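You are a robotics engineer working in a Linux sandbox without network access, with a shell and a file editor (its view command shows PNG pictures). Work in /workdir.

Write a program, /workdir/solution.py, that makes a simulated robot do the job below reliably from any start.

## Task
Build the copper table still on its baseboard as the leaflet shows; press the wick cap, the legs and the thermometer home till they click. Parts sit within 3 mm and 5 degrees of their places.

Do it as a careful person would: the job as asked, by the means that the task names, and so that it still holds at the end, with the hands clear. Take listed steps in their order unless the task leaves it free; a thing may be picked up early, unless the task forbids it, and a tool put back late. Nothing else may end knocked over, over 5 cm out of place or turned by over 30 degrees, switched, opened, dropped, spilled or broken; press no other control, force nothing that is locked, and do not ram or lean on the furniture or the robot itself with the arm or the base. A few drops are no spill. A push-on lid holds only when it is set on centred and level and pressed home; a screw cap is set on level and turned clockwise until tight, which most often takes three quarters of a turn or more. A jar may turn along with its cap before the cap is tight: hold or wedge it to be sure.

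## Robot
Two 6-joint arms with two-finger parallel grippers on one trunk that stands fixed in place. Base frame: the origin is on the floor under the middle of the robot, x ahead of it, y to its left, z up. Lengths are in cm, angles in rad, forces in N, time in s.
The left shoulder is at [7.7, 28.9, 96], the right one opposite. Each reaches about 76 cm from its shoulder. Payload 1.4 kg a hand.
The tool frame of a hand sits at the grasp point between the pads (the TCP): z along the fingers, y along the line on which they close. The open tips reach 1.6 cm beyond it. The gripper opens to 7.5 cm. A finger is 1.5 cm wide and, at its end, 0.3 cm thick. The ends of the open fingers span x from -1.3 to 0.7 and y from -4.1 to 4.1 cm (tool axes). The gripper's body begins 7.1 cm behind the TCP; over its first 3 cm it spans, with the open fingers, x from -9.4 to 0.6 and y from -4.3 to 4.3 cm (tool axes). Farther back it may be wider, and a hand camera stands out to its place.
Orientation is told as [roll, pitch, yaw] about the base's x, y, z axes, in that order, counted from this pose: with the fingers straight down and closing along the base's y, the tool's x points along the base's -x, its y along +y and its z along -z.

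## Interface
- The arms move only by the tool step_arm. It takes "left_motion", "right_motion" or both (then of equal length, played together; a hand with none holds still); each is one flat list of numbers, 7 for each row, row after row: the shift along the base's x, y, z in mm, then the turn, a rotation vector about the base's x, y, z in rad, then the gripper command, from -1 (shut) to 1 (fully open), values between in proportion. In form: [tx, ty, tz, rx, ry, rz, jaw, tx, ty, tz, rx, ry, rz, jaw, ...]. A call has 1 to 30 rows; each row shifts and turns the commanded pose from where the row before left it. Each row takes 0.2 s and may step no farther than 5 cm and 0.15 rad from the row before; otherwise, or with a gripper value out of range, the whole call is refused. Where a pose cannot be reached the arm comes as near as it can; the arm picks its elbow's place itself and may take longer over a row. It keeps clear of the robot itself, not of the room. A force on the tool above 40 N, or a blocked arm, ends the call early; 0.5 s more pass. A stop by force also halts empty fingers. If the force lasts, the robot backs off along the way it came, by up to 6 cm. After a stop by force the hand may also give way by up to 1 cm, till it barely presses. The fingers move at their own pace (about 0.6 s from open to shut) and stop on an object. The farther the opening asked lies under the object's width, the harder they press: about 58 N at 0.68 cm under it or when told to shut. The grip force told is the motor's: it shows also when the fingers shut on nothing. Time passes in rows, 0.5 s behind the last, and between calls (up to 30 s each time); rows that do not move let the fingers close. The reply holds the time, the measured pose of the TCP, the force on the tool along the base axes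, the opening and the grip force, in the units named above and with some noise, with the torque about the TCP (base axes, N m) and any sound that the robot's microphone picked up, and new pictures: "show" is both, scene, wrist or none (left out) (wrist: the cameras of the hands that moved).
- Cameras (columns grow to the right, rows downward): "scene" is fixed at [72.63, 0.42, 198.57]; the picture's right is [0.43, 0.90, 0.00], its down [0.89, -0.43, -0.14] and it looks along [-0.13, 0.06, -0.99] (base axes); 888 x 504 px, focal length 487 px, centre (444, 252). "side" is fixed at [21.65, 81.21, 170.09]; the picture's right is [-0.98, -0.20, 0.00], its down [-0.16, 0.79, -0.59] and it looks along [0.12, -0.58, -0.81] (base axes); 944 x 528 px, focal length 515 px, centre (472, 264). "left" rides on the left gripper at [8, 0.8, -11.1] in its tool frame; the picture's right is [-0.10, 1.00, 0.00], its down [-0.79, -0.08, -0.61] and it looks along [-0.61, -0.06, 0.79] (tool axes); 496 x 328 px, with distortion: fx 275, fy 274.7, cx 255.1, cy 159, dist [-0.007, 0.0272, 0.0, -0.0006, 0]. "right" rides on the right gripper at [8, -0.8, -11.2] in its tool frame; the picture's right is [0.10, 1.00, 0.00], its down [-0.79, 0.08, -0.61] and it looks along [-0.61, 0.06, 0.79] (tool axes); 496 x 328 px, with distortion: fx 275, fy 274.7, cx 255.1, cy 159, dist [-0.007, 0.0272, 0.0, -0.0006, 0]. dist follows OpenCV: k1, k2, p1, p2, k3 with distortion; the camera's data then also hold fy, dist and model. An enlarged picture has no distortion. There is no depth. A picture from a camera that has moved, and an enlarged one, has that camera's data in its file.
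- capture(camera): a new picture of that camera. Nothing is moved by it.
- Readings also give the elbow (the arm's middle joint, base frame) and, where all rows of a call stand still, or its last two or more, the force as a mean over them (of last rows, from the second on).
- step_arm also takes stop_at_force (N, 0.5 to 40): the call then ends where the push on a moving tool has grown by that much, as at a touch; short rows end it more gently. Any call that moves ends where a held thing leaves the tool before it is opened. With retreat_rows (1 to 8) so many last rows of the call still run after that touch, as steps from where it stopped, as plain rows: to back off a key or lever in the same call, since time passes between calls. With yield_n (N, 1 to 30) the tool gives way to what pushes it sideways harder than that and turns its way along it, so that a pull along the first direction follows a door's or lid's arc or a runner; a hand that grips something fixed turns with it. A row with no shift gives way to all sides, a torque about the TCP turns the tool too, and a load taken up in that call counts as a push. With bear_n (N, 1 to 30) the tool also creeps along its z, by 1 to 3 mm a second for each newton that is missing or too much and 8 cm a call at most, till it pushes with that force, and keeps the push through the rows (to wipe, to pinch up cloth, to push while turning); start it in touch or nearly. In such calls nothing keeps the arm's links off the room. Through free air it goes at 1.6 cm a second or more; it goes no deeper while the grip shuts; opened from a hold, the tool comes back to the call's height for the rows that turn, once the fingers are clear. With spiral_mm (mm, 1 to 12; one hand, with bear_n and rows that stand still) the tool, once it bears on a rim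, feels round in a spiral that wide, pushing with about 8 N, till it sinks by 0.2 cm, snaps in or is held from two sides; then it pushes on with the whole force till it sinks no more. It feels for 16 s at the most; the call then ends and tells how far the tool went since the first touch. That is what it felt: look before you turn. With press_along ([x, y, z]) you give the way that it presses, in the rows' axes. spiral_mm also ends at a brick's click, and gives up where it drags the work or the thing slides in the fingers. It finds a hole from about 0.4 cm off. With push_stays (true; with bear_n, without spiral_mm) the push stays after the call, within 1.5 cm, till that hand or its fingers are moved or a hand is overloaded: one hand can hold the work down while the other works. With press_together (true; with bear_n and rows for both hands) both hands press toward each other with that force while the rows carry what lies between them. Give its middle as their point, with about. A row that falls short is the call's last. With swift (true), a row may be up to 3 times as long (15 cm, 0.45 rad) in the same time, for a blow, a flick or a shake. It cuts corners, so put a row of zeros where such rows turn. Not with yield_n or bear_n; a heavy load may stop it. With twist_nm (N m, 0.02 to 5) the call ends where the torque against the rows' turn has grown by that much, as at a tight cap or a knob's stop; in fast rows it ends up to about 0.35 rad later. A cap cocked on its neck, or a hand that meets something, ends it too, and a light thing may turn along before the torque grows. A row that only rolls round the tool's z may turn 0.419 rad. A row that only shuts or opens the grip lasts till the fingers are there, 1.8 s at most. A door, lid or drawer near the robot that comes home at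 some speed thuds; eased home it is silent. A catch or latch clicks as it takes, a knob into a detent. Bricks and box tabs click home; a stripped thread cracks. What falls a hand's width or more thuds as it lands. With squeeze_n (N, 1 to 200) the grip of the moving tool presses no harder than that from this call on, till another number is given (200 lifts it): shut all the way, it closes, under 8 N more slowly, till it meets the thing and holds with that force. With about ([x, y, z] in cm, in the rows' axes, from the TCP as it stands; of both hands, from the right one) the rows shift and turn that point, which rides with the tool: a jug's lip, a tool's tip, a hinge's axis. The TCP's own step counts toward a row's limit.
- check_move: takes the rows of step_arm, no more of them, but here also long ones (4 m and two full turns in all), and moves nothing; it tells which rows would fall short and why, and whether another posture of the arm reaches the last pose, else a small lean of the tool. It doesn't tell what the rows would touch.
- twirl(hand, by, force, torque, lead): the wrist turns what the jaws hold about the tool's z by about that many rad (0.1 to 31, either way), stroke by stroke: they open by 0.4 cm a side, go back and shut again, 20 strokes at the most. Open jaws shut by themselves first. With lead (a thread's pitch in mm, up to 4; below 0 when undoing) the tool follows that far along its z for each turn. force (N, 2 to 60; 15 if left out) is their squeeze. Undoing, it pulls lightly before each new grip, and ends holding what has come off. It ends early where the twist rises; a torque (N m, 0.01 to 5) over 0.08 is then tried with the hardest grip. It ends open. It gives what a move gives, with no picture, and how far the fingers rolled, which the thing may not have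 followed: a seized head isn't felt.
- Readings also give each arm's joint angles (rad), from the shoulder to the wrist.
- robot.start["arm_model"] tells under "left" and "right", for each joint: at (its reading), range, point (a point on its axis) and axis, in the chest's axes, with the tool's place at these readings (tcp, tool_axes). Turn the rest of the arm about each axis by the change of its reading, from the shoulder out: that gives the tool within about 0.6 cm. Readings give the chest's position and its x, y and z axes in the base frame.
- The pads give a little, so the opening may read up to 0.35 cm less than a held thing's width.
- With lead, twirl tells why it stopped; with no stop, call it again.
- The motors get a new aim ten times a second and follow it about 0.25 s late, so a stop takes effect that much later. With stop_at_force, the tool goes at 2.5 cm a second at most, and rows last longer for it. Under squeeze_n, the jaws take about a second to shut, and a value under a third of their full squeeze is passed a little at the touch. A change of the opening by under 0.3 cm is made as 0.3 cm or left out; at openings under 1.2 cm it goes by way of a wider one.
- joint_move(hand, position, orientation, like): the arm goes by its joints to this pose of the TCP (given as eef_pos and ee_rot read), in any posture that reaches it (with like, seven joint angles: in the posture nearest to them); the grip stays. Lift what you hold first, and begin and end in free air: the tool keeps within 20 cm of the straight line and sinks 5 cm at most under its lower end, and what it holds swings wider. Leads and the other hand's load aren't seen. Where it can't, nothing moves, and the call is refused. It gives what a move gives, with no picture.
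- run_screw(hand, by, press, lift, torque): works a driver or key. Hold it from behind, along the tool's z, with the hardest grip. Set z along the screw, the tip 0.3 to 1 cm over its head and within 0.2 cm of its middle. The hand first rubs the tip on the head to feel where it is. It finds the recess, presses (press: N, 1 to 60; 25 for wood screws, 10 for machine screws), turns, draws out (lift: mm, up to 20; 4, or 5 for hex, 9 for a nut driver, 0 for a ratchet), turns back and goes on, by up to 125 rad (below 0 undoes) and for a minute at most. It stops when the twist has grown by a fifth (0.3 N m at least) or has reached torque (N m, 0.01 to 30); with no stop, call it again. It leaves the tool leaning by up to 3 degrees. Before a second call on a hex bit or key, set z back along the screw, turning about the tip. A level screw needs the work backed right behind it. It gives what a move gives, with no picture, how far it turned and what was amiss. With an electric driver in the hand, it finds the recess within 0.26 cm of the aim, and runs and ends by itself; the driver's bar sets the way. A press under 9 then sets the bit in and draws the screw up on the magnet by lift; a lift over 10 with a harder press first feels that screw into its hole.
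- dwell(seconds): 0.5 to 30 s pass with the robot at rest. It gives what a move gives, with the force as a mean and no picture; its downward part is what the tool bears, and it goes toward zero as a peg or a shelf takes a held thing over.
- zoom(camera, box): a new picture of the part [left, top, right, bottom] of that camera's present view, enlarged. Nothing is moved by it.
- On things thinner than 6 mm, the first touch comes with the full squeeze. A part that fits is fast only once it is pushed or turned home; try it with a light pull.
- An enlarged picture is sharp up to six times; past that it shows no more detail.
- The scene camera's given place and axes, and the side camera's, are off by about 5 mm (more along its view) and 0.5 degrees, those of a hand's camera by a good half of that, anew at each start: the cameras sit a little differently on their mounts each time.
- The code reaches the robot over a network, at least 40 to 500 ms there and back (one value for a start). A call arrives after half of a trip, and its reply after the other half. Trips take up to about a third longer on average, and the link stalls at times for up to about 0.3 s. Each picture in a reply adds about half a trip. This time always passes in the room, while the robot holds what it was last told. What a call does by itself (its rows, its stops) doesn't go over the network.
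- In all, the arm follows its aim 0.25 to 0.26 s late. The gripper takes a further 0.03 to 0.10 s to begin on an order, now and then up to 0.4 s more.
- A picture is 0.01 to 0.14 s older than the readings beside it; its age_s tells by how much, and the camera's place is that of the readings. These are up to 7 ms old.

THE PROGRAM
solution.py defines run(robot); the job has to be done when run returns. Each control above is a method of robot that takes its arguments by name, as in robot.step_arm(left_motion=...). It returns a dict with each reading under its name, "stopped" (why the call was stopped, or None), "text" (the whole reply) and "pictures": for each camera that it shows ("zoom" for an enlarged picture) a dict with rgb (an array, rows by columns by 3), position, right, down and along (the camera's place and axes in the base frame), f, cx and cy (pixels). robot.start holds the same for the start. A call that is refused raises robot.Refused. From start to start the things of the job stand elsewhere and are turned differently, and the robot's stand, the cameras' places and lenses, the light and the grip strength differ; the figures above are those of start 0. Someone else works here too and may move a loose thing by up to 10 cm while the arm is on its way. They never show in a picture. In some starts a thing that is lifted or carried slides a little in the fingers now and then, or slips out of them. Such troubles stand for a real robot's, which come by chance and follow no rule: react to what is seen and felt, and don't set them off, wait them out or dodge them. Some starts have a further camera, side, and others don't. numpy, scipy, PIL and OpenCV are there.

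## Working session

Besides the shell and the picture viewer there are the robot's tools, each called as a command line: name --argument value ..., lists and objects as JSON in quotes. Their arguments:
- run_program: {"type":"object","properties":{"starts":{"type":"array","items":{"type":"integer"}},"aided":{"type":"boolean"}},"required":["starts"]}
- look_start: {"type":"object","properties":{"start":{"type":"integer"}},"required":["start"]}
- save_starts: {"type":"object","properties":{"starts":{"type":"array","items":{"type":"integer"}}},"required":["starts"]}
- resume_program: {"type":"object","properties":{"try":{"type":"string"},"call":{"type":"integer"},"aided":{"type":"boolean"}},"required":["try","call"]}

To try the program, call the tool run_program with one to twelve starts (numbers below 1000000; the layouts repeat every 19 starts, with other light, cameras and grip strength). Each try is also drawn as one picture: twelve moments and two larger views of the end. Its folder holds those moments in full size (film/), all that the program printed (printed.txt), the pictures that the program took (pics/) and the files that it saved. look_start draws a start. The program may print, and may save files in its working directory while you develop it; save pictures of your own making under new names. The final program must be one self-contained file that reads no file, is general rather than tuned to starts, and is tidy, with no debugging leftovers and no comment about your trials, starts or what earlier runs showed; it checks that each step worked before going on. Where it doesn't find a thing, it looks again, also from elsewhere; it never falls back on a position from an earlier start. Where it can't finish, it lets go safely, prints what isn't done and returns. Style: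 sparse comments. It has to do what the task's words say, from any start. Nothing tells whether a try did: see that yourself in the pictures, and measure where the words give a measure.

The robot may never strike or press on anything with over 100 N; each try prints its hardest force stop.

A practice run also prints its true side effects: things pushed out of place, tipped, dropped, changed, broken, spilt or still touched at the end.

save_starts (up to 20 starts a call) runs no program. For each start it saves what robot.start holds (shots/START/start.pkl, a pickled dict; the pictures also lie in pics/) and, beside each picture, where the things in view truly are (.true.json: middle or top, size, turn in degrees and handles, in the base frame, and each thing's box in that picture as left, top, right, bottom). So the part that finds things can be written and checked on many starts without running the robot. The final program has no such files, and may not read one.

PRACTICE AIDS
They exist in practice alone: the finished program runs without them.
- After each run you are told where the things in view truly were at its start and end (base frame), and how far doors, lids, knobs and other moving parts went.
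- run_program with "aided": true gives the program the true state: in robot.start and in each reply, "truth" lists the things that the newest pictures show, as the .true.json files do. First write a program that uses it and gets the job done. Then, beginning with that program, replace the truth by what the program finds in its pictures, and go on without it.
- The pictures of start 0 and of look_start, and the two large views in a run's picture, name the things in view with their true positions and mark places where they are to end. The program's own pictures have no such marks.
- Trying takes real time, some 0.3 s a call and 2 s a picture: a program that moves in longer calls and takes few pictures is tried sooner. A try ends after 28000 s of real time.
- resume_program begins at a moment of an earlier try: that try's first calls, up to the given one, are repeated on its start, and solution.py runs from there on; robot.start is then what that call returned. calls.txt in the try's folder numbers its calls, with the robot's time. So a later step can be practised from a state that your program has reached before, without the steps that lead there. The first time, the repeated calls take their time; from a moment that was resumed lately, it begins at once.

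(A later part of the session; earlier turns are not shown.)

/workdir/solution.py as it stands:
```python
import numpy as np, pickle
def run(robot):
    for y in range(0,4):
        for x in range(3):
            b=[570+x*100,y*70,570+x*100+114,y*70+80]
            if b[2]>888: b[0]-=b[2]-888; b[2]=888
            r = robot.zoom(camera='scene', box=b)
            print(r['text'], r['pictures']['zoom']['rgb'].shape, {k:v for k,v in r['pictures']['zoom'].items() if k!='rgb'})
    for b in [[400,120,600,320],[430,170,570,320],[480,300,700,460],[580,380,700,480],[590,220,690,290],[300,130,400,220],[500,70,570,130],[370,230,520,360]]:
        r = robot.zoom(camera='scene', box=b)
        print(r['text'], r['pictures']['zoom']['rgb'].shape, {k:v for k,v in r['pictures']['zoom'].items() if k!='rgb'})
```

View /workdir/pics/leaflet.png

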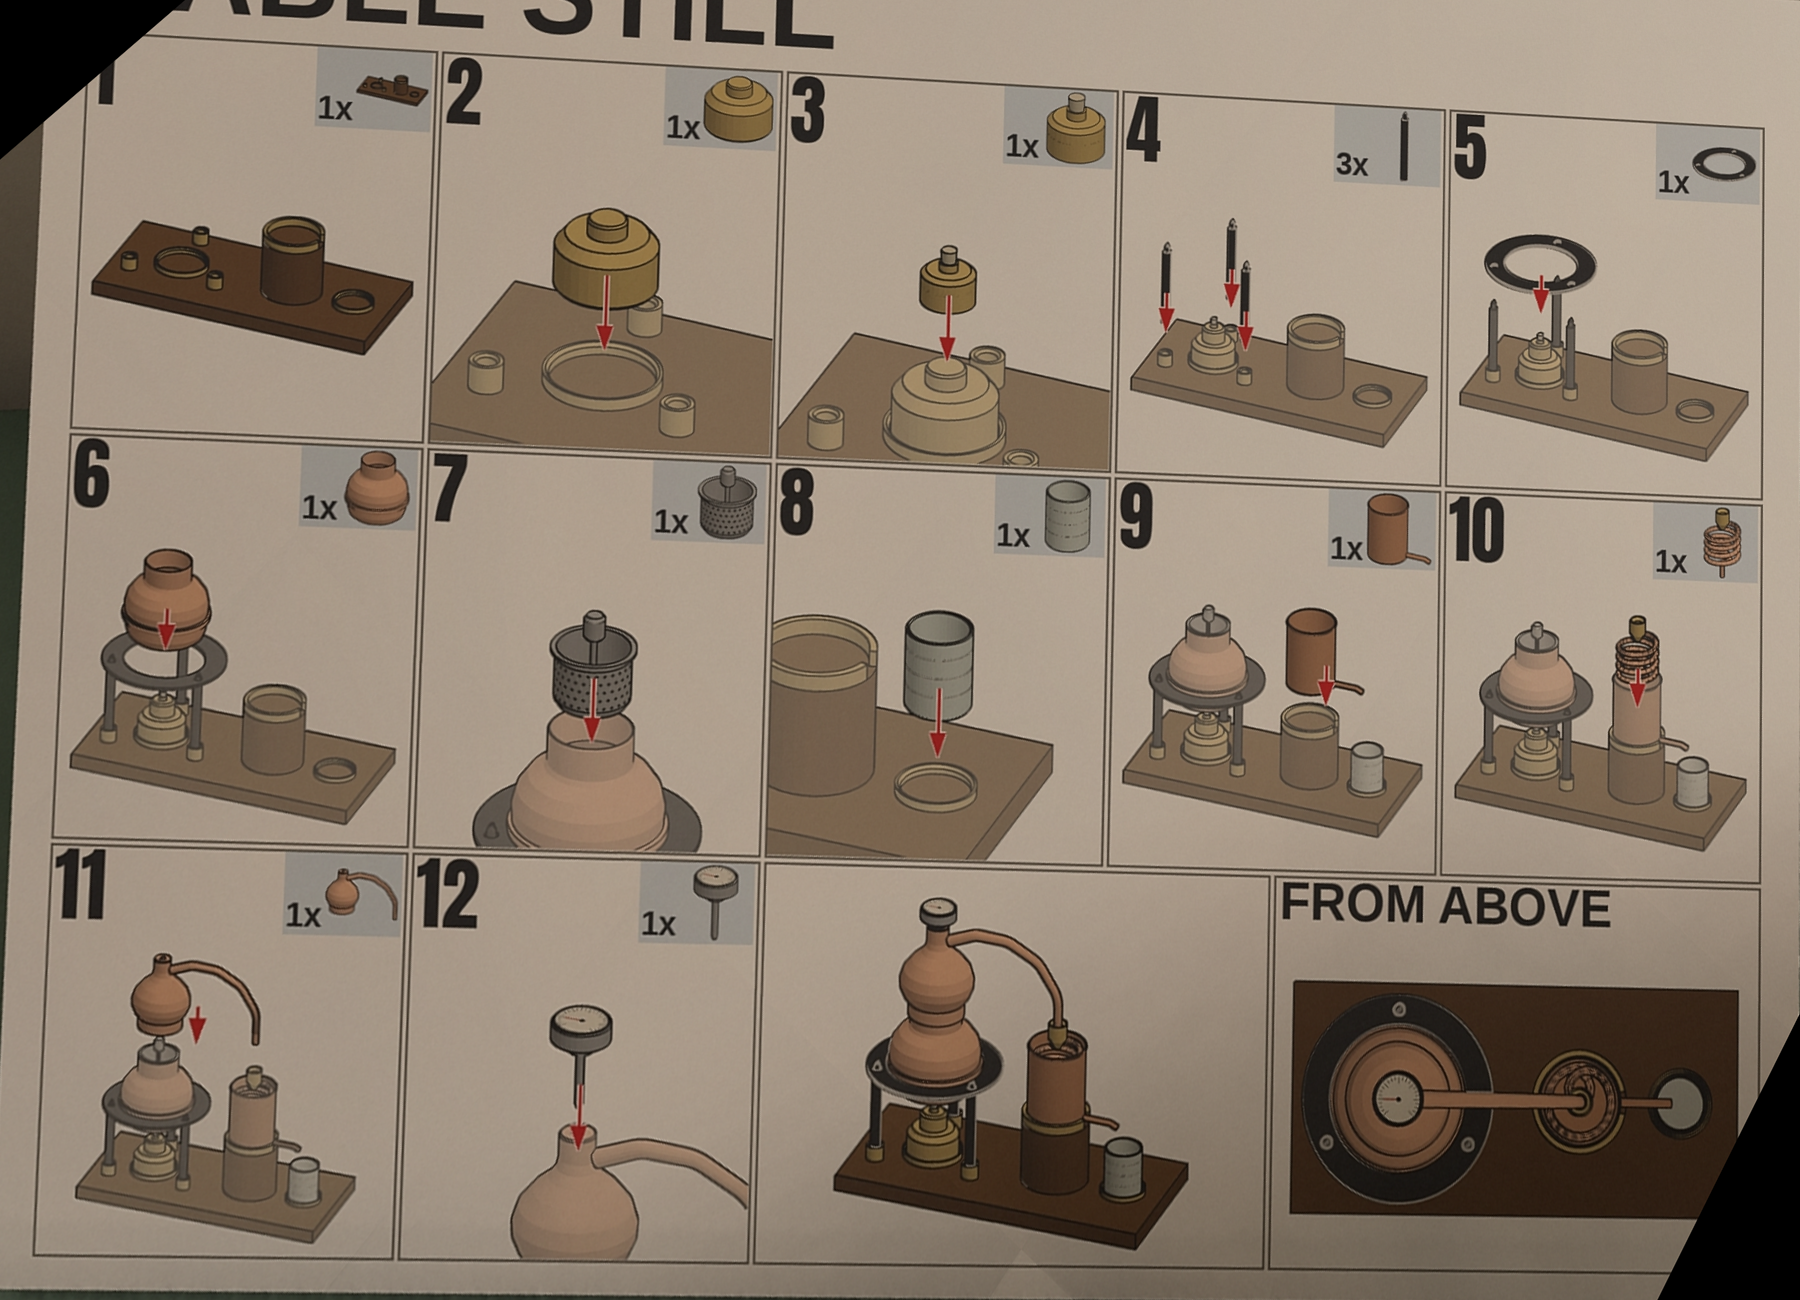

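View /workdir/pics/parts.png

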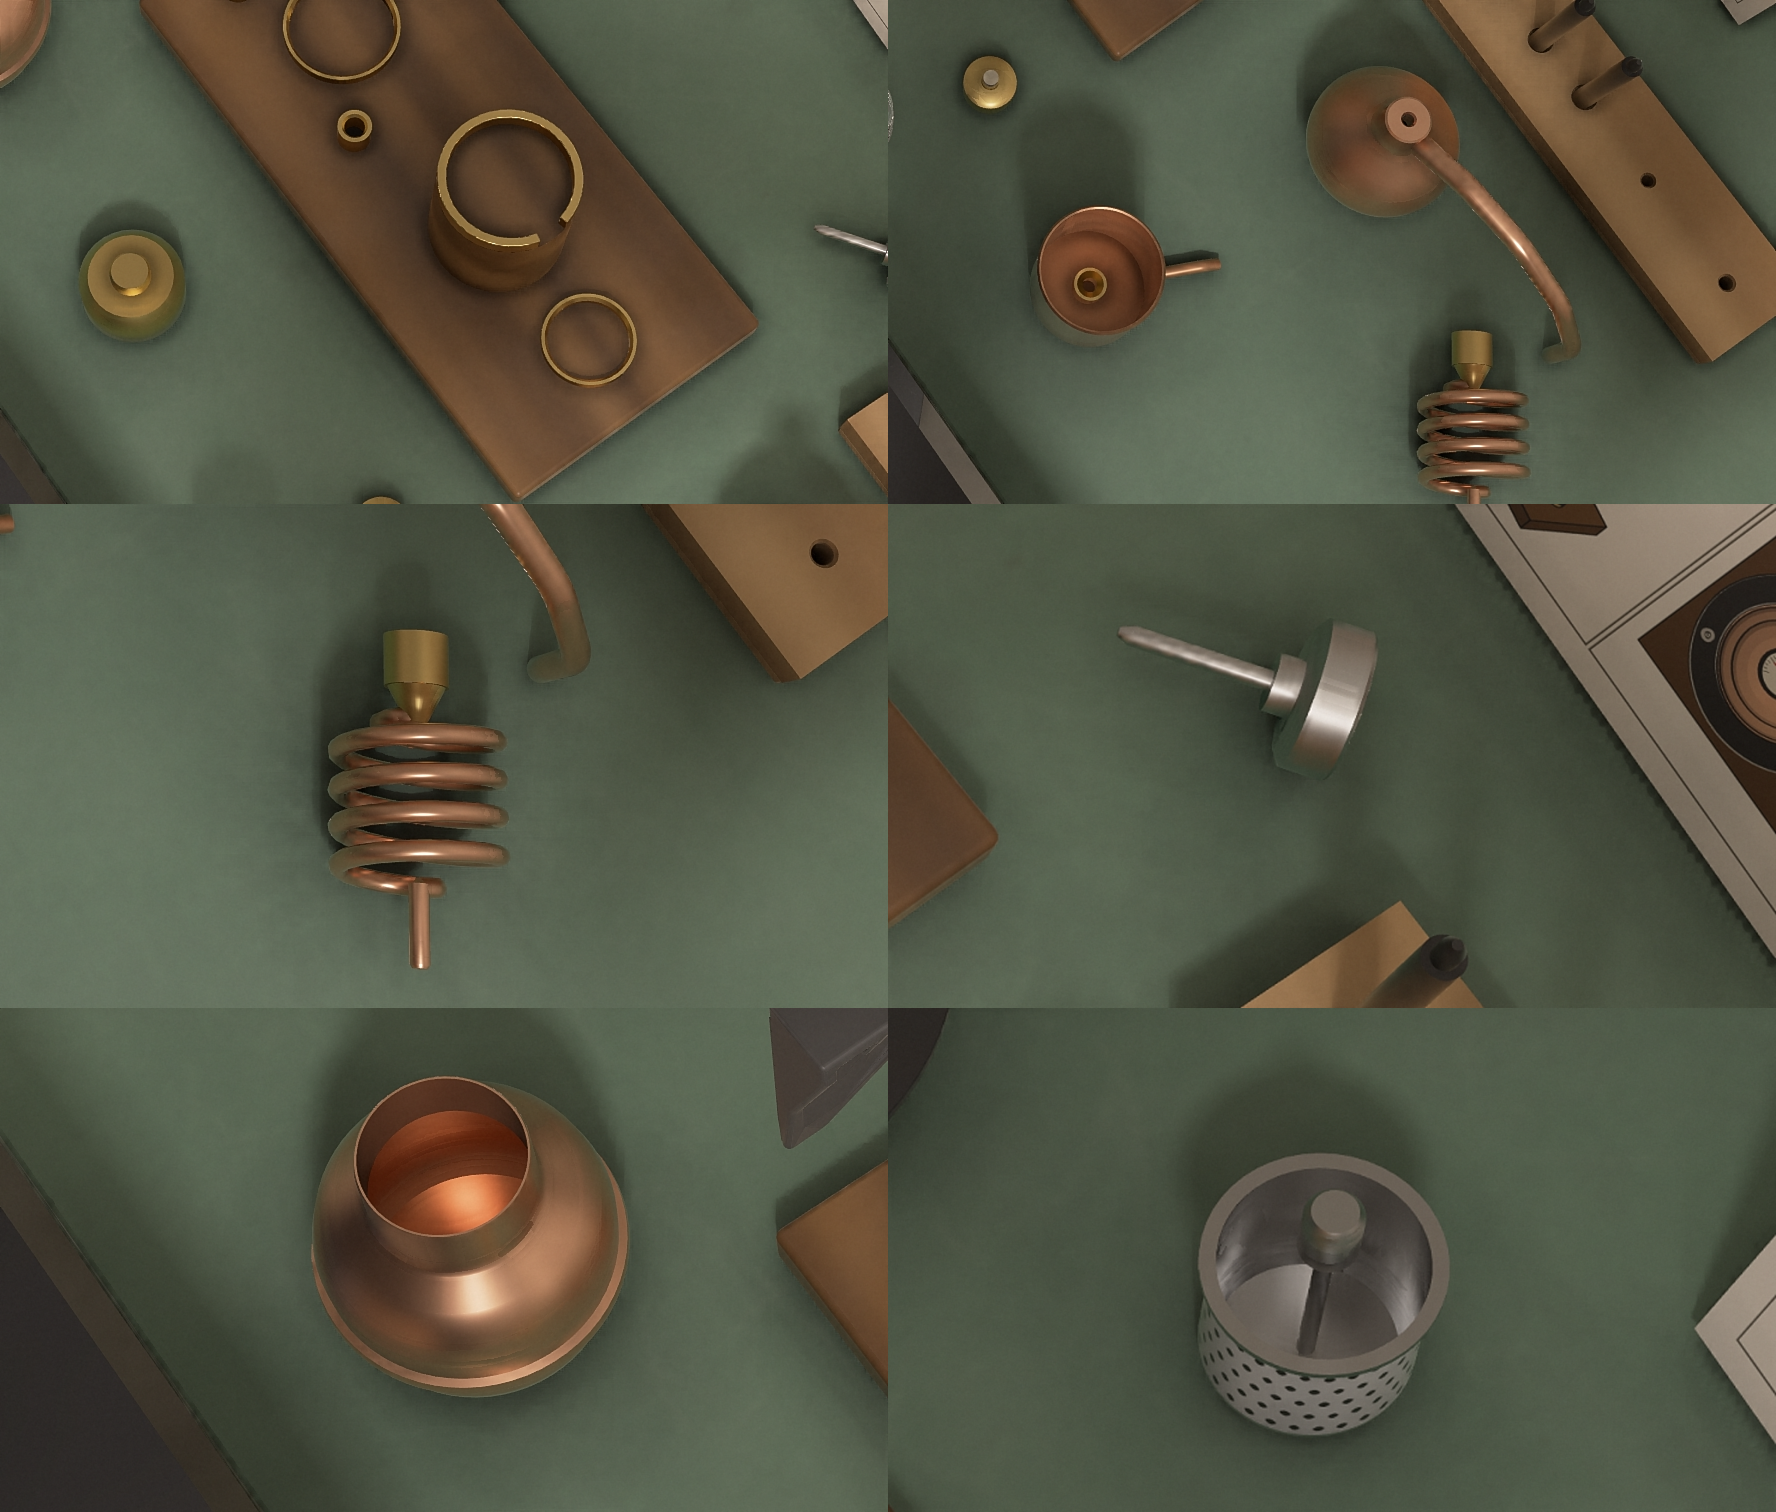

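```bash
mkdir -p /workdir/dev; cd /workdir; cat > dev/e0.py <<'EOF'
import numpy as np, pickle, time, os
from scipy.spatial.transform import Rotation as Rot
R0=np.diag([-1.,1,-1])
def rv(v): return Rot.from_rotvec(v).as_matrix()
def lg(R): return Rot.from_matrix(R).as_rotvec()
def tool(yaw,lean=0,roll=0): return rv([0,0,yaw])@rv([0,-lean,0])@rv([roll,0,0])@R0
class Arm:
    def __init__(s,robot,h):
        s.r=robot; s.h=h; s.last=robot.start; s.p,s.R=s.meas(); s.jaw=1
    def meas(s):
        return np.array(s.last[s.h+'_eef_pos']), Rot.from_euler('xyz',s.last[s.h+'_ee_rot']).as_matrix()@R0
    def go(s,p=None,R=None,v=3.,w=.12,hold=0,**k):
        p=s.p if p is None else np.array(p,float); R=s.R if R is None else R
        d=p-s.p; r=lg(R@s.R.T)
        n=int(max(1,np.ceil(np.linalg.norm(d)/v),np.ceil(np.linalg.norm(r)/w)))
        rows=[list(d*10/n)+list(r/n)+[s.jaw]]*n+[[0]*6+[s.jaw]]*hold
        t0=time.time()
        for i in range(0,len(rows),30):
            s.last=s.r.step_arm(**{s.h+'_motion':[float(x) for q in rows[i:i+30] for x in q]},**k)
        s.p,s.R=p,R
        pm,Rm=s.meas()
        print(s.h,'t %.1f'%s.last['t'],'cmd',p.round(2),'err',(pm-p).round(2),np.degrees(lg(Rm@R.T)).round(1),'F',s.last[s.h+'_contact_force'],'q',s.last[s.h+'_joint angles'],s.last['stopped'] or '', 'rt %.1f'%(time.time()-t0))
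        return s.last
EOF
cat dev/e0.py > solution.py; cat >> solution.py <<'EOF'
def run(robot):
    print(os.getcwd(), os.cpu_count())
    import cv2, scipy; print(cv2.__version__, scipy.__version__, np.__version__)
    L=Arm(robot,'left'); R=Arm(robot,'right')
    print(L.go()['text']); L.go(); L.go(hold=5)
    L.go([40,20,92],tool(0))
    L.go(); L.go()
    for ax in range(3):
        for d in [.1]*6+[-.1]*8:
            L.go(L.p+d*np.eye(3)[ax])
    L.go([55,20,92],tool(0,.3)); L.go()
    for ax in range(2):
        for d in [.2]*4+[-.2]*6:
            L.go(L.p+d*np.eye(3)[ax])
    r=L.go(show='wrist')
    for b in ([0,0,248,164],[200,100,300,166]):
        t0=time.time(); r=robot.zoom(camera='left',box=b); print(r['text'],r['pictures']['zoom']['rgb'].shape,{k:v for k,v in r['pictures']['zoom'].items() if k!='rgb'},list(r),time.time()-t0)
    print(robot.check_move(left_motion=[200,0,0,0,0,0,1]))
EOF
```

```text
(no output)
```

run_program --starts '[16]'

```text
start 16: the program ran to its end; ended at 78 s after 74 calls; force stops 0; side effects: none; picture: runs/004_start16/film.png
truly, at the start (base frame, cm): still baseboard middle [43.0, 10.0, 78.4], turned -90.0 degrees; spirit burner middle [26.7, 13.7, 75.8], turned -103.0 degrees; stand ring middle [54.0, 38.8, 75.9], turned -86.0 degrees; copper boiler middle [27.6, 30.7, 78.4], turned -80.0 degrees; herb sieve middle [60.4, 23.4, 76.8], turned -95.0 degrees; onion head middle [43.6, -22.0, 78.9], turned -86.0 degrees; receiving glass middle [22.9, -0.7, 76.3], turned 128.0 degrees; copper cooler middle [29.3, -15.0, 77.9], turned -26.0 degrees; copper coil middle [37.9, -30.6, 76.6], turned -41.0 degrees; wick cap middle [29.6, -3.2, 75.3], turned -180.0 degrees; stand leg middle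 [53.5, -14.3, 79.6], turned -92.0 degrees; stand leg middle [53.4, -17.7, 79.6], turned -92.0 degrees; stand leg middle [53.2, -21.2, 79.6], turned -92.0 degrees; dial thermometer middle [57.3, -5.9, 75.8], turned 125.0 degrees; ring rest middle [54.0, 38.8, 74.9], turned -106.0 degrees; drilled parts block middle [53.2, -23.5, 75.1], turned -92.0 degrees
truly, at the end (base frame, cm): still baseboard middle [43.0, 10.0, 78.4], turned -90.0 degrees; spirit burner middle [26.7, 13.7, 75.8], turned -103.0 degrees; stand ring middle [54.0, 38.8, 75.9], turned -86.0 degrees; copper boiler middle [27.6, 30.7, 78.4], turned -80.0 degrees; herb sieve middle [60.4, 23.4, 76.8], turned -95.0 degrees; onion head middle [43.6, -22.0, 78.9], turned -86.0 degrees; receiving glass middle [22.9, -0.7, 76.3], turned 128.0 degrees; copper cooler middle [29.3, -15.0, 77.9], turned -26.0 degrees; copper coil middle [37.9, -30.6, 76.6], turned -41.0 degrees; wick cap middle [29.6, -3.2, 75.3], turned -180.0 degrees; stand leg middle [53.5, -14.3, 79.6], turned -92.0 degrees; stand leg middle [53.4, -17.7, 79.6], turned -92.0 degrees; stand leg middle [53.2, -21.2, 79.6], turned -92.0 degrees; dial thermometer middle [57.3, -5.9, 75.8], turned 125.0 degrees; ring rest middle [54.0, 38.8, 74.9], turned -106.0 degrees; leaflet middle [74.6, -3.2, 87.3], turned -96.0 degrees
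2. ] err [-0.1  -0.23 -0.74] [ 0.1  1.2 -0.1] F [0.5, -0.9, 0.6] q [0.197, 0.857, 0.0, 0.864, 1.147, 1.625, 0.188]  rt 0.7
left t 69.0 cmd [54.6 20.8 92. ] err [-0.08 -0.2  -0.71] [ 0.1  1.  -0.1] F [7.7, -1.5, 1.5] q [0.194, 0.853, 0.0, 0.867, 1.143, 1.625, 0.185]  rt 0.7
left t 70.0 cmd [54.6 20.6 92. ] err [-0.11 -0.03 -0.74] [ 0.1  1.1 -0.1] F [4.0, -0.7, 0.4] q [0.194, 0.853, 0.0, 0.867, 1.145, 1.627, 0.185]  rt 1.0
left t 71.1 cmd [54.6 20.4 92. ] err [-0.11  0.08 -0.73] [ 0.1  1.1 -0.1] F [1.7, -0.5, 0.7] q [0.195, 0.855, 0.0, 0.867, 1.145, 1.627, 0.185]  rt 0.7
left t 72.1 cmd [54.6 20.2 92. ] err [-0.14  0.16 -0.71] [ 0.1  1.1 -0.3] F [5.2, -1.8, 0.2] q [0.199, 0.853, 0.0, 0.867, 1.145, 1.627, 0.187]  rt 0.7
left t 73.1 cmd [54.6 20.  92. ] err [-0.17  0.16 -0.69] [ 0.   1.1 -0.1] F [3.0, -0.6, 0.7] q [0.202, 0.853, 0.0, 0.867, 1.145, 1.627, 0.192]  rt 0.7
left t 74.2 cmd [54.6 19.8 92. ] err [-0.2   0.14 -0.68] [ 0.   1.1 -0.2] F [3.3, -0.5, 0.4] q [0.206, 0.853, 0.0, 0.867, 1.145, 1.627, 0.195]  rt 0.8
left t 75.2 cmd [54.6 19.6 92. ] err [-0.24  0.17 -0.72] [-0.1  1.1 -0.3] F [-2.9, 0.5, -0.9] q [0.209, 0.853, 0.0, 0.867, 1.145, 1.627, 0.199]  rt 0.9
left t 76.2 cmd [54.6 19.6 92. ] err [-0.23  0.17 -0.69] [-0.1  1.1 -0.3] F [1.4, -0.4, -0.7] q [0.209, 0.853, 0.0, 0.867, 1.145, 1.627, 0.199]  rt 1.2
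1.98 times; it has an f, cx and cy of its own (324, 496, 3) {'position': array([43.62, 20.58, 99.75]), 'right': array([0.0981, 0.9949, 0.0247]), 'down': array([ 0.5858, -0.0777,  0.8067]), 'along': array([ 0.8045, -0.0646, -0.5904]), 'f': 543.7, 'cx': 503.3, 'cy': 314.3, 'age_s': 0.028} ['stopped', 'text', '1.98 times; it has an f, cx and cy of its own', 'pictures'] 0.7179672718048096
4.91 times; it has an f, cx and cy of its own (324, 496, 3) {'position': array([43.62, 20.58, 99.76]), 'right': array([0.0981, 0.9949, 0.0247]), 'down': array([ 0.5858, -0.0777,  0.8067]), 'along': array([ 0.8046, -0.0647, -0.5903]), 'f': 1349.5, 'cx': 272.9, 'cy': 289.7, 'age_s': 0.029} ['stopped', 'text', '4.91 times; it has an f, cx and cy of its own', 'pictures'] 0.6598498821258545
{'stopped': None, 'text': "left hand would fall short: row 1 (row 1: the arm can't take that pose from this posture; short by 17.2 cm and 0.0 rad; no clear posture reaches the last pose from here)", 'left hand would fall short': "row 1 (row 1: the arm can't take that pose from this posture; short by 17.2 cm and 0.0 rad; no clear posture reaches the last pose from here)", 'pictures': {}}
```

```bash
cd /workdir; cut -c1-420 $(ls -d runs/* | tail -1)/printed.txt | sed 's/ q \[.*\]//' 
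```

```text
/workdir/runs/004_start16 2
4.12.0 1.16.1 2.3.5
left t 1.0 cmd [ 32.78  22.2  100.28] err [0.01 0.01 0.  ] [0. 0. 0.] F [0.1, 1.0, 0.7]  rt 0.8
t: 1.0
left_eef_pos: [32.79, 22.21, 100.28]
left_ee_rot: [0.005, -0.004, 0.002]
left_contact_force: [0.1, 1.0, 0.7]
left_mean force: [-0.01, -0.07, -0.01]
left_torque: [0.03, -0.01, -0.01]
left_grip_width: 7.51
left_finger_force: 0.0
left_joint angles: [0.248, 0.188, 0.0, 1.525, 1.424, 1.576, 0.25]
left_elbow: [12.8, 28.31, 121.91]
right_eef_pos: [28.06, -44.27, 96.8]
right_ee_rot: [-0.01, 0.0, -0.003]
right_contact_force: [-0.2, -0.1, 0.1]
right_mean force: [-0.17, 0.09, -0.23]
right_torque: [-0.04, -0.03, -0.01]
right_grip_width: 7.51
right_finger_force: 0.1
right_joint angles: [-0.49, 0.105, 0.0, 1.763, 1.269, 1.58, -0.487]
right_elbow: [10.19, -32.2, 122.29]
left joints allow a turn about the tool's z of: [2.443, -1.745]
chest position: [0.01, 0.01, 96.0]
chest axes: [[1.0, 0.0, 0.0], [0.0, 1.0, 0.0], [0.0, 0.0, 1.0]]
left t 2.0 cmd [ 32.78  22.2  100.28] err [0.01 0.01 0.  ] [0. 0. 0.] F [0.0, -0.2, -0.3]  rt 0.7
left t 4.1 cmd [ 32.78  22.2  100.28] err [0.01 0.01 0.  ] [0. 0. 0.] F [-0.5, 0.1, 0.0]  rt 1.3
left t 5.7 cmd [40. 20. 92.] err [-0.16  0.12  0.37] [0.  0.  0.2] F [-4.0, 0.5, -0.1]  rt 1.1
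left t 6.7 cmd [40. 20. 92.] err [-0.13  0.06  0.37] [ 0.1 -0.1  0.2] F [-2.7, 0.8, -0.4]  rt 0.9
left t 7.8 cmd [40. 20. 92.] err [-0.12  0.05  0.37] [ 0.1 -0.2  0.2] F [-2.3, 1.4, -1.4]  rt 0.6
left t 8.9 cmd [40.1 20.  92. ] err [-0.21  0.09  0.27] [0.1 0.  0.2] F [-2.4, 0.9, -0.1]  rt 0.6
left t 9.9 cmd [40.2 20.  92. ] err [-0.24  0.06  0.25] [0.1 0.  0.2] F [-3.0, 1.0, -0.7]  rt 0.6
left t 10.9 cmd [40.3 20.  92. ] err [-0.17  0.02  0.2 ] [ 0.1 -0.1  0.2] F [-3.6, 1.5, -1.1]  rt 0.6
left t 12.0 cmd [40.4 20.  92. ] err [-0.22  0.07  0.19] [ 0.1 -0.1  0.3] F [-3.0, 1.4, -0.8]  rt 0.8
left t 13.1 cmd [40.5 20.  92. ] err [-0.25  0.04  0.12] [ 0.1 -0.1  0.2] F [-4.6, 0.5, -0.9]  rt 0.5
left t 14.1 cmd [40.6 20.  92. ] err [-0.11  0.03  0.08] [ 0.  -0.2  0.3] F [-3.6, 1.5, -1.1]  rt 0.5
left t 15.1 cmd [40.5 20.  92. ] err [-0.   -0.01  0.09] [ 0.  -0.3  0.2] F [-0.7, -0.4, -0.5]  rt 0.6
left t 16.1 cmd [40.4 20.  92. ] err [ 0.1  -0.01  0.08] [ 0.  -0.3  0.2] F [0.9, 0.6, 0.4]  rt 0.8
left t 17.2 cmd [40.3 20.  92. ] err [0.19 0.   0.08] [ 0.  -0.3  0.2] F [0.9, 0.2, 0.7]  rt 1.1
left t 18.2 cmd [40.2 20.  92. ] err [ 0.09  0.02 -0.08] [0.1 0.1 0.2] F [1.6, -0.5, 0.6]  rt 1.0
left t 19.2 cmd [40.1 20.  92. ] err [ 0.07  0.01 -0.18] [0.2 0.4 0.2] F [3.9, -0.8, 0.3]  rt 0.9
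left t 20.2 cmd [40. 20. 92.] err [-0.02  0.06 -0.38] [0.3 0.7 0.2] F [2.3, -0.4, -0.1]  rt 0.7
left t 21.3 cmd [39.9 20.  92. ] err [-0.01  0.04 -0.41] [0.3 0.7 0.1] F [5.1, -0.7, 1.0]  rt 0.9
left t 22.3 cmd [39.8 20.  92. ] err [ 0.1   0.08 -0.42] [0.3 0.8 0.1] F [3.1, -0.8, 0.8]  rt 0.7
left t 23.3 cmd [39.8 20.1 92. ] err [ 0.1   0.03 -0.37] [0.3 0.7 0.2] F [1.1, -1.2, -0.3]  rt 0.7
left t 24.4 cmd [39.8 20.2 92. ] err [ 0.07 -0.09 -0.31] [0.2 0.6 0.2] F [1.9, -0.4, 0.9]  rt 0.8
left t 25.4 cmd [39.8 20.3 92. ] err [ 0.1  -0.08 -0.31] [0.2 0.6 0.3] F [2.9, -0.2, 0.6]  rt 0.7
left t 26.4 cmd [39.8 20.4 92. ] err [ 0.07 -0.12 -0.31] [0.3 0.6 0.2] F [2.5, -0.8, 1.2]  rt 0.9
left t 27.5 cmd [39.8 20.5 92. ] err [ 0.07 -0.07 -0.33] [0.3 0.7 0.2] F [2.1, -0.8, 0.2]  rt 1.0
left t 28.5 cmd [39.8 20.6 92. ] err [-0.04 -0.06 -0.33] [0.3 0.7 0.2] F [1.5, -0.5, 0.1]  rt 0.8
left t 29.5 cmd [39.8 20.5 92. ] err [-0.04  0.04 -0.33] [0.3 0.8 0.2] F [2.1, -1.1, 1.0]  rt 0.6
left t 30.6 cmd [39.8 20.4 92. ] err [-0.07  0.05 -0.34] [0.3 0.8 0.1] F [1.9, -0.1, -1.0]  rt 0.5
left t 31.6 cmd [39.8 20.3 92. ] err [-0.09  0.12 -0.35] [ 0.3  0.8 -0. ] F [0.1, 0.1, -0.9]  rt 1.0
left t 32.7 cmd [39.8 20.2 92. ] err [-0.1   0.14 -0.33] [ 0.3  0.8 -0. ] F [1.3, -0.3, -0.6]  rt 1.2
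left t 33.7 cmd [39.8 20.1 92. ] err [-0.1   0.21 -0.32] [0.3 0.7 0.1] F [0.7, -0.3, 0.1]  rt 1.0
left t 34.7 cmd [39.8 20.  92. ] err [-0.14  0.17 -0.35] [0.3 0.8 0.1] F [1.1, 0.3, -0.5]  rt 0.9
left t 35.8 cmd [39.8 19.9 92. ] err [-0.14  0.25 -0.34] [0.3 0.7 0.1] F [-0.4, 0.5, -0.8]  rt 0.5
left t 36.8 cmd [39.8 19.8 92. ] err [-0.14  0.32 -0.34] [0.3 0.7 0.1] F [-0.4, 0.1, -1.1]  rt 0.7
left t 37.8 cmd [39.8 19.8 92.1] err [-0.14  0.32 -0.43] [0.3 0.7 0.1] F [-0.4, 0.7, -0.6]  rt 0.9
left t 38.8 cmd [39.8 19.8 92.2] err [-0.12  0.32 -0.37] [0.2 0.7 0.1] F [-0.4, 0.5, -1.5]  rt 0.6
left t 39.9 cmd [39.8 19.8 92.3] err [-0.05  0.29 -0.38] [0.2 0.6 0.1] F [-2.8, 0.2, -1.1]  rt 0.8
left t 40.9 cmd [39.8 19.8 92.4] err [-0.02  0.26 -0.26] [0.2 0.5 0.1] F [-0.8, 0.2, -0.9]  rt 0.8
left t 42.0 cmd [39.8 19.8 92.5] err [-0.06  0.26 -0.33] [0.2 0.6 0.1] F [-0.5, 0.6, -0.2]  rt 0.8
left t 43.0 cmd [39.8 19.8 92.6] err [ 0.02  0.2  -0.24] [0.2 0.4 0.1] F [2.4, -0.6, 0.1]  rt 1.0
left t 44.0 cmd [39.8 19.8 92.5] err [ 0.02  0.2  -0.16] [0.2 0.4 0.1] F [-0.2, 0.9, -0.6]  rt 0.8
left t 45.0 cmd [39.8 19.8 92.4] err [ 0.06  0.19 -0.06] [0.2 0.3 0.1] F [1.5, 0.1, 1.6]  rt 0.8
left t 46.0 cmd [39.8 19.8 92.3] err [0.14 0.21 0.02] [0.1 0.2 0.1] F [0.5, 0.0, 0.5]  rt 0.8
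left t 47.1 cmd [39.8 19.8 92.2] err [ 0.07  0.19 -0.01] [0.1 0.2 0.1] F [1.9, -0.4, 0.4]  rt 0.8
left t 48.2 cmd [39.8 19.8 92.1] err [0.16 0.18 0.08] [0.1 0.1 0.1] F [1.3, -0.3, 0.7]  rt 1.3
left t 49.2 cmd [39.8 19.8 92. ] err [ 0.09  0.19 -0.01] [0.1 0.1 0.1] F [1.1, -1.1, 0.7]  rt 0.9
left t 50.2 cmd [39.8 19.8 91.9] err [0.1  0.2  0.05] [0.1 0.1 0.1] F [3.3, -0.5, 0.4]  rt 0.5
left t 51.2 cmd [39.8 19.8 91.8] err [0.1  0.18 0.02] [0.1 0.1 0.1] F [2.0, -1.0, 0.3]  rt 0.7
left t 53.3 cmd [55. 20. 92.] err [-0.27 -0.14  0.29] [-0.3 -0.1 -0.1] F [-6.7, 1.3, -2.0]  rt 1.1
left t 54.3 cmd [55. 20. 92.] err [-0.25 -0.16  0.33] [-0.3 -0.1 -0.1] F [-4.8, 0.1, -1.1]  rt 0.9
left t 55.4 cmd [55.2 20.  92. ] err [-0.18 -0.23  0.31] [-0.4 -0.3 -0.1] F [-2.4, 0.8, -1.2]  rt 0.7
left t 56.5 cmd [55.4 20.  92. ] err [-0.2  -0.36  0.36] [-0.4 -0.3 -0.3] F [-7.4, 2.2, -2.6]  rt 0.7
left t 57.5 cmd [55.6 20.  92. ] err [-0.14 -0.3   0.39] [-0.4 -0.3 -0.2] F [-1.6, 0.5, 0.2]  rt 0.8
left t 58.5 cmd [55.8 20.  92. ] err [-0.15 -0.33  0.39] [-0.4 -0.3 -0.2] F [-6.3, 1.1, -1.5]  rt 0.6
left t 59.6 cmd [55.6 20.  92. ] err [-0.02 -0.29  0.24] [-0.3 -0.1 -0.2] F [1.5, -0.6, -0.6]  rt 0.8
left t 60.6 cmd [55.4 20.  92. ] err [-0.08 -0.25 -0.27] [-0.2  0.6 -0.2] F [5.8, -1.0, 0.9]  rt 0.6
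left t 61.7 cmd [55.2 20.  92. ] err [-0.13 -0.17 -0.68] [ 0.   1.2 -0.1] F [5.1, -2.6, 0.9]  rt 0.6
left t 62.7 cmd [55. 20. 92.] err [-0.12 -0.14 -0.72] [ 0.   1.2 -0.1] F [7.1, -2.2, 1.3]  rt 0.5
left t 63.8 cmd [54.8 20.  92. ] err [-0.23 -0.12 -0.7 ] [ 0.   1.2 -0.2] F [4.5, -0.4, 0.7]  rt 0.6
left t 64.8 cmd [54.6 20.  92. ] err [-0.19 -0.1  -0.78] [ 0.   1.2 -0.2] F [4.0, -1.0, 0.3]  rt 0.8
left t 65.8 cmd [54.6 20.2 92. ] err [-0.2  -0.26 -0.78] [ 0.   1.2 -0.1] F [3.8, -1.4, 1.1]  rt 0.5
left t 66.9 cmd [54.6 20.4 92. ] err [-0.17 -0.34 -0.76] [ 0.   1.2 -0.2] F [3.1, -1.3, 1.0]  rt 0.6
left t 67.9 cmd [54.6 20.6 92. ] err [-0.1  -0.23 -0.74] [ 0.1  1.2 -0.1] F [0.5, -0.9, 0.6]  rt 0.7
left t 69.0 cmd [54.6 20.8 92. ] err [-0.08 -0.2  -0.71] [ 0.1  1.  -0.1] F [7.7, -1.5, 1.5]  rt 0.7
left t 70.0 cmd [54.6 20.6 92. ] err [-0.11 -0.03 -0.74] [ 0.1  1.1 -0.1] F [4.0, -0.7, 0.4]  rt 1.0
left t 71.1 cmd [54.6 20.4 92. ] err [-0.11  0.08 -0.73] [ 0.1  1.1 -0.1] F [1.7, -0.5, 0.7]  rt 0.7
left t 72.1 cmd [54.6 20.2 92. ] err [-0.14  0.16 -0.71] [ 0.1  1.1 -0.3] F [5.2, -1.8, 0.2]  rt 0.7
left t 73.1 cmd [54.6 20.  92. ] err [-0.17  0.16 -0.69] [ 0.   1.1 -0.1] F [3.0, -0.6, 0.7]  rt 0.7
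left t 74.2 cmd [54.6 19.8 92. ] err [-0.2   0.14 -0.68] [ 0.   1.1 -0.2] F [3.3, -0.5, 0.4]  rt 0.8
left t 75.2 cmd [54.6 19.6 92. ] err [-0.24  0.17 -0.72] [-0.1  1.1 -0.3] F [-2.9, 0.5, -0.9]  rt 0.9
left t 76.2 cmd [54.6 19.6 92. ] err [-0.23  0.17 -0.69] [-0.1  1.1 -0.3] F [1.4, -0.4, -0.7]  rt 1.2
1.98 times; it has an f, cx and cy of its own (324, 496, 3) {'position': array([43.62, 20.58, 99.75]), 'right': array([0.0981, 0.9949, 0.0247]), 'down': array([ 0.5858, -0.0777,  0.8067]), 'along': array([ 0.8045, -0.0646, -0.5904]), 'f': 543.7, 'cx': 503.3, 'cy': 314.3, 'age_s': 0.028} ['stopped', 'text', '1.98 times; it has an f, cx and cy of its own', 'pictures'] 0.7179672718048096
4.91 times; it has an f, cx and cy of its own (324, 496, 3) {'position': array([43.62, 20.58, 99.76]), 'right': array([0.0981, 0.9949, 0.0247]), 'down': array([ 0.5858, -0.0777,  0.8067]), 'along': array([ 0.8046, -0.0647, -0.5903]), 'f': 1349.5, 'cx': 272.9, 'cy': 289.7, 'age_s': 0.029} ['stopped', 'text', '4.91 times; it has an f, cx and cy of its own', 'pictures'] 0.6598498821258545
{'stopped': None, 'text': "left hand would fall short: row 1 (row 1: the arm can't take that pose from this posture; short by 17.2 cm and 0.0 rad; no clear posture reaches the last pose from here)", 'left hand would fall short': "row 1 (row 1: the arm can't take that pose from this posture; short by 17.2 cm and 0.0 rad; no clear posture reaches the last pose from here)", 'pictures': {}}
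```

```bash
cd /workdir; cat dev/e0.py > solution.py; cat >> solution.py <<'EOF'
import json
def proj(c,p):
    d=np.array(p)-c['position']; z=d@c['along']
    return np.array([c['cx']+c['f']*(d@c['right'])/z,c['cy']+c['f']*(d@c['down'])/z]),z
def run(robot):
    import builtins, io, contextlib
    L=Arm(robot,'left'); R=Arm(robot,'right')
    with contextlib.redirect_stdout(io.StringIO()):
        L.go([14,50,99],tool(1.2)); R.go([12,-50,99],tool(-1.3))
    out=[]
    for cam in ('scene','side'):
        r=robot.capture(camera=cam); c=r['pictures'][cam]; H,W=c['rgb'].shape[:2]
        out.append((cam,'full',c,r['truth']))
        for t in r['truth']:
            if t['name'] in('ring rest','leaflet'): continue
            todo=[(t['centre'],max(t['size'])*1.15+1)]
            if t['name']=='still baseboard':
                u=np.array([np.cos(np.radians(t['yaw'])),np.sin(np.radians(t['yaw'])),0])
                todo+=[(np.array(t['centre'])+u*8,17),(np.array(t['centre'])-u*8-[0,0,2],17)]
            for p,s in todo:
                uv,z=proj(c,p); h=max(s*c['f']/z,H/6)/2; w=h*W/H
                u0=np.clip(uv[0]-w,0,W-2*w); v0=np.clip(uv[1]-h,0,H-2*h)
                z=robot.zoom(camera=cam,box=[int(u0),int(v0),int(u0+2*w),int(v0+2*h)])['pictures']['zoom']
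                out.append((cam,t['name'],z,t))
    pickle.dump(out,open('zooms.pkl','wb'))
EOF
```

```text
(no output)
```

run_program --starts '[3,10,12]' --aided true

```text
start 3: the program ran to its end; ended at 16 s after 36 calls; force stops 0; side effects: none; picture: runs/005_start3/film.png
truly, at the start (base frame, cm): still baseboard middle [53.0, 5.0, 78.4], turned -90.0 degrees; spirit burner middle [38.0, 13.6, 75.8], turned -131.0 degrees; stand ring middle [52.2, 38.6, 75.9], turned -73.0 degrees; copper boiler middle [36.1, 46.4, 78.4], turned -6.0 degrees; herb sieve middle [33.1, 25.5, 76.8], turned -3.0 degrees; onion head middle [45.9, -27.2, 78.9], turned -86.0 degrees; receiving glass middle [36.7, -1.6, 76.3], turned -38.0 degrees; copper cooler middle [34.2, -20.7, 77.9], turned 25.0 degrees; copper coil middle [72.2, -36.8, 76.6], turned 3.0 degrees; wick cap middle [66.8, 8.1, 75.3], turned 5.0 degrees; stand leg middle [56.4, -21.8, 79.6], turned -88.0 degrees; stand leg middle [56.5, -25.3, 79.6], turned -88.0 degrees; stand leg middle [56.6, -28.8, 79.6], turned -88.0 degrees; dial thermometer middle [65.4, -2.0, 75.8], turned 131.0 degrees; ring rest middle [52.2, 38.6, 74.9], turned -93.0 degrees; drilled parts block middle [56.7, -31.0, 75.1], turned -88.0 degrees
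truly, at the end (base frame, cm): still baseboard middle [53.0, 5.0, 78.4], turned -90.0 degrees; spirit burner middle [38.0, 13.6, 75.8], turned -131.0 degrees; stand ring middle [52.2, 38.6, 75.9], turned -73.0 degrees; copper boiler middle [36.1, 46.4, 78.4], turned -6.0 degrees; herb sieve middle [33.1, 25.5, 76.8], turned -3.0 degrees; onion head middle [45.9, -27.2, 78.9], turned -86.0 degrees; receiving glass middle [36.7, -1.6, 76.3], turned -38.0 degrees; copper cooler middle [34.2, -20.7, 77.9], turned 25.0 degrees; copper coil middle [72.2, -36.8, 76.6], turned 3.0 degrees; wick cap middle [66.8, 8.1, 75.3], turned 5.0 degrees; stand leg middle [56.4, -21.8, 79.6], turned -88.0 degrees; stand leg middle [56.5, -25.3, 79.6], turned -88.0 degrees; stand leg middle [56.6, -28.8, 79.6], turned -88.0 degrees; dial thermometer middle [65.4, -2.0, 75.8], turned 131.0 degrees

start 10: the program ran to its end; ended at 11 s after 36 calls; force stops 0; side effects: none; picture: runs/005_start10/film.png
truly, at the start (base frame, cm): still baseboard middle [42.0, 9.9, 78.4], turned -89.0 degrees; spirit burner middle [24.9, 19.7, 75.8], turned -83.0 degrees; stand ring middle [54.3, 42.0, 75.9], turned -102.0 degrees; copper boiler middle [37.9, 56.6, 78.4], turned -165.0 degrees; herb sieve middle [37.6, 37.1, 76.8], turned 92.0 degrees; onion head middle [30.3, -15.8, 78.9], turned -3.0 degrees; receiving glass middle [55.3, -3.1, 76.3], turned 8.0 degrees; copper cooler middle [26.1, 4.1, 77.9], turned -51.0 degrees; copper coil middle [44.3, -25.0, 76.7], turned -75.0 degrees; wick cap middle [27.6, 26.3, 75.3], turned 157.0 degrees; stand leg middle [50.5, -12.5, 79.6], turned -88.0 degrees; stand leg middle [50.6, -16.0, 79.6], turned -88.0 degrees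; stand leg middle [50.7, -19.5, 79.6], turned -88.0 degrees; dial thermometer middle [59.6, -20.3, 75.8], turned -96.0 degrees; drilled parts block middle [50.8, -21.7, 75.1], turned -88.0 degrees; ring rest middle [54.3, 42.0, 74.9], turned -122.0 degrees
truly, at the end (base frame, cm): still baseboard middle [42.0, 9.9, 78.4], turned -89.0 degrees; spirit burner middle [24.9, 19.7, 75.8], turned -83.0 degrees; stand ring middle [54.3, 42.0, 75.9], turned -102.0 degrees; copper boiler middle [37.9, 56.6, 78.4], turned -165.0 degrees; herb sieve middle [37.6, 37.1, 76.8], turned 92.0 degrees; onion head middle [30.3, -15.8, 78.9], turned -3.0 degrees; receiving glass middle [55.3, -3.1, 76.3], turned 8.0 degrees; copper cooler middle [26.1, 4.1, 77.9], turned -51.0 degrees; copper coil middle [44.3, -25.0, 76.7], turned -75.0 degrees; wick cap middle [27.6, 26.3, 75.3], turned 157.0 degrees; stand leg middle [50.5, -12.5, 79.6], turned -88.0 degrees; stand leg middle [50.6, -16.0, 79.6], turned -88.0 degrees; stand leg middle [50.7, -19.5, 79.6], turned -88.0 degrees; dial thermometer middle [59.6, -20.3, 75.8], turned -96.0 degrees

start 12: the program ran to its end; ended at 10 s after 36 calls; force stops 0; side effects: none; picture: runs/005_start12/film.png
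truly, at the start (base frame, cm): still baseboard middle [48.8, -3.3, 78.4], turned -147.0 degrees; spirit burner middle [43.8, 17.5, 75.8], turned -88.0 degrees; stand ring middle [54.1, 33.5, 75.9], turned -79.0 degrees; copper boiler middle [32.4, 29.7, 78.4], turned -93.0 degrees; herb sieve middle [38.2, 41.8, 76.8], turned -7.0 degrees; onion head middle [39.9, -36.8, 78.9], turned 95.0 degrees; receiving glass middle [25.9, -11.2, 76.3], turned -137.0 degrees; copper cooler middle [26.3, -32.7, 77.9], turned -30.0 degrees; copper coil middle [72.6, -51.4, 76.6], turned 104.0 degrees; wick cap middle [27.3, 8.9, 75.3], turned -7.0 degrees; stand leg middle [54.5, -22.5, 79.6], turned -90.0 degrees; stand leg middle [54.5, -26.0, 79.6], turned -90.0 degrees; stand leg middle [54.5, -29.5, 79.6], turned -90.0 degrees; dial thermometer middle [62.3, -32.2, 75.8], turned -65.0 degrees; ring rest middle [54.1, 33.5, 74.9], turned -99.0 degrees; drilled parts block middle [54.5, -31.7, 75.1], turned -90.0 degrees
truly, at the end (base frame, cm): still baseboard middle [48.8, -3.3, 78.4], turned -147.0 degrees; spirit burner middle [43.8, 17.5, 75.8], turned -88.0 degrees; stand ring middle [54.1, 33.5, 75.9], turned -79.0 degrees; copper boiler middle [32.4, 29.7, 78.4], turned -93.0 degrees; herb sieve middle [38.2, 41.8, 76.8], turned -7.0 degrees; onion head middle [39.9, -36.8, 78.9], turned 95.0 degrees; receiving glass middle [25.9, -11.2, 76.3], turned -137.0 degrees; copper cooler middle [26.3, -32.7, 77.9], turned -30.0 degrees; copper coil middle [72.6, -51.4, 76.6], turned 104.0 degrees; wick cap middle [27.3, 8.9, 75.3], turned -7.0 degrees; stand leg middle [54.5, -22.5, 79.6], turned -90.0 degrees; stand leg middle [54.5, -26.0, 79.6], turned -90.0 degrees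; stand leg middle [54.5, -29.5, 79.6], turned -90.0 degrees; dial thermometer middle [62.3, -32.2, 75.8], turned -65.0 degrees
```

```bash
cd /workdir; ls -d runs/*; ls -la --time-style=full-iso runs/*/zooms.pkl; df -h . | tail -1
```

```text
runs/002_start0
runs/003_start16
runs/004_start16
runs/005_start10
runs/005_start12
runs/005_start3
-rw-r--r-- 1 agent agent 48261880 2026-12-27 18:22:18.990955750 +0000 runs/005_start10/zooms.pkl
-rw-r--r-- 1 agent agent 48261880 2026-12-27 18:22:18.790955750 +0000 runs/005_start12/zooms.pkl
-rw-r--r-- 1 agent agent 48261880 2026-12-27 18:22:25.978955750 +0000 runs/005_start3/zooms.pkl
/dev/vda        252G  1.7G   80G   3% /
```

```bash
cd /workdir; cat > dev/mont.py <<'EOF'
import pickle,sys,numpy as np,cv2
def tile(ims,n,s=None):
    if s: ims=[cv2.resize(i,s,interpolation=cv2.INTER_AREA) for i in ims]
    h=max(i.shape[0] for i in ims); w=max(i.shape[1] for i in ims)
    o=np.zeros((h*((len(ims)+n-1)//n),w*n,3),np.uint8)
    for k,i in enumerate(ims): o[k//n*h:k//n*h+i.shape[0],k%n*w:k%n*w+i.shape[1]]=i
    return o
def save(name,im): cv2.imwrite('/workdir/pics/'+name+'.png',im[...,::-1])
if __name__=='__main__':
    Z=pickle.load(open('runs/005_start10/zooms.pkl','rb'))
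    ims=[]
    for cam,n,c,t in Z:
        if cam=='scene' and n not in('full','drilled parts block'):
            im=c['rgb']; H,W=im.shape[:2]; ims.append(im[:,W//2-H//2:W//2+H//2]); print(n,end=', ')
    save('m',tile([i for k,i in enumerate(ims) if k not in (0,13,14)][:12],4))
EOF
python3 dev/mont.py
```

```text
still baseboard, still baseboard, still baseboard, spirit burner, stand ring, copper boiler, herb sieve, onion head, receiving glass, copper cooler, copper coil, wick cap, stand leg, stand leg, stand leg, dial thermometer, 
```

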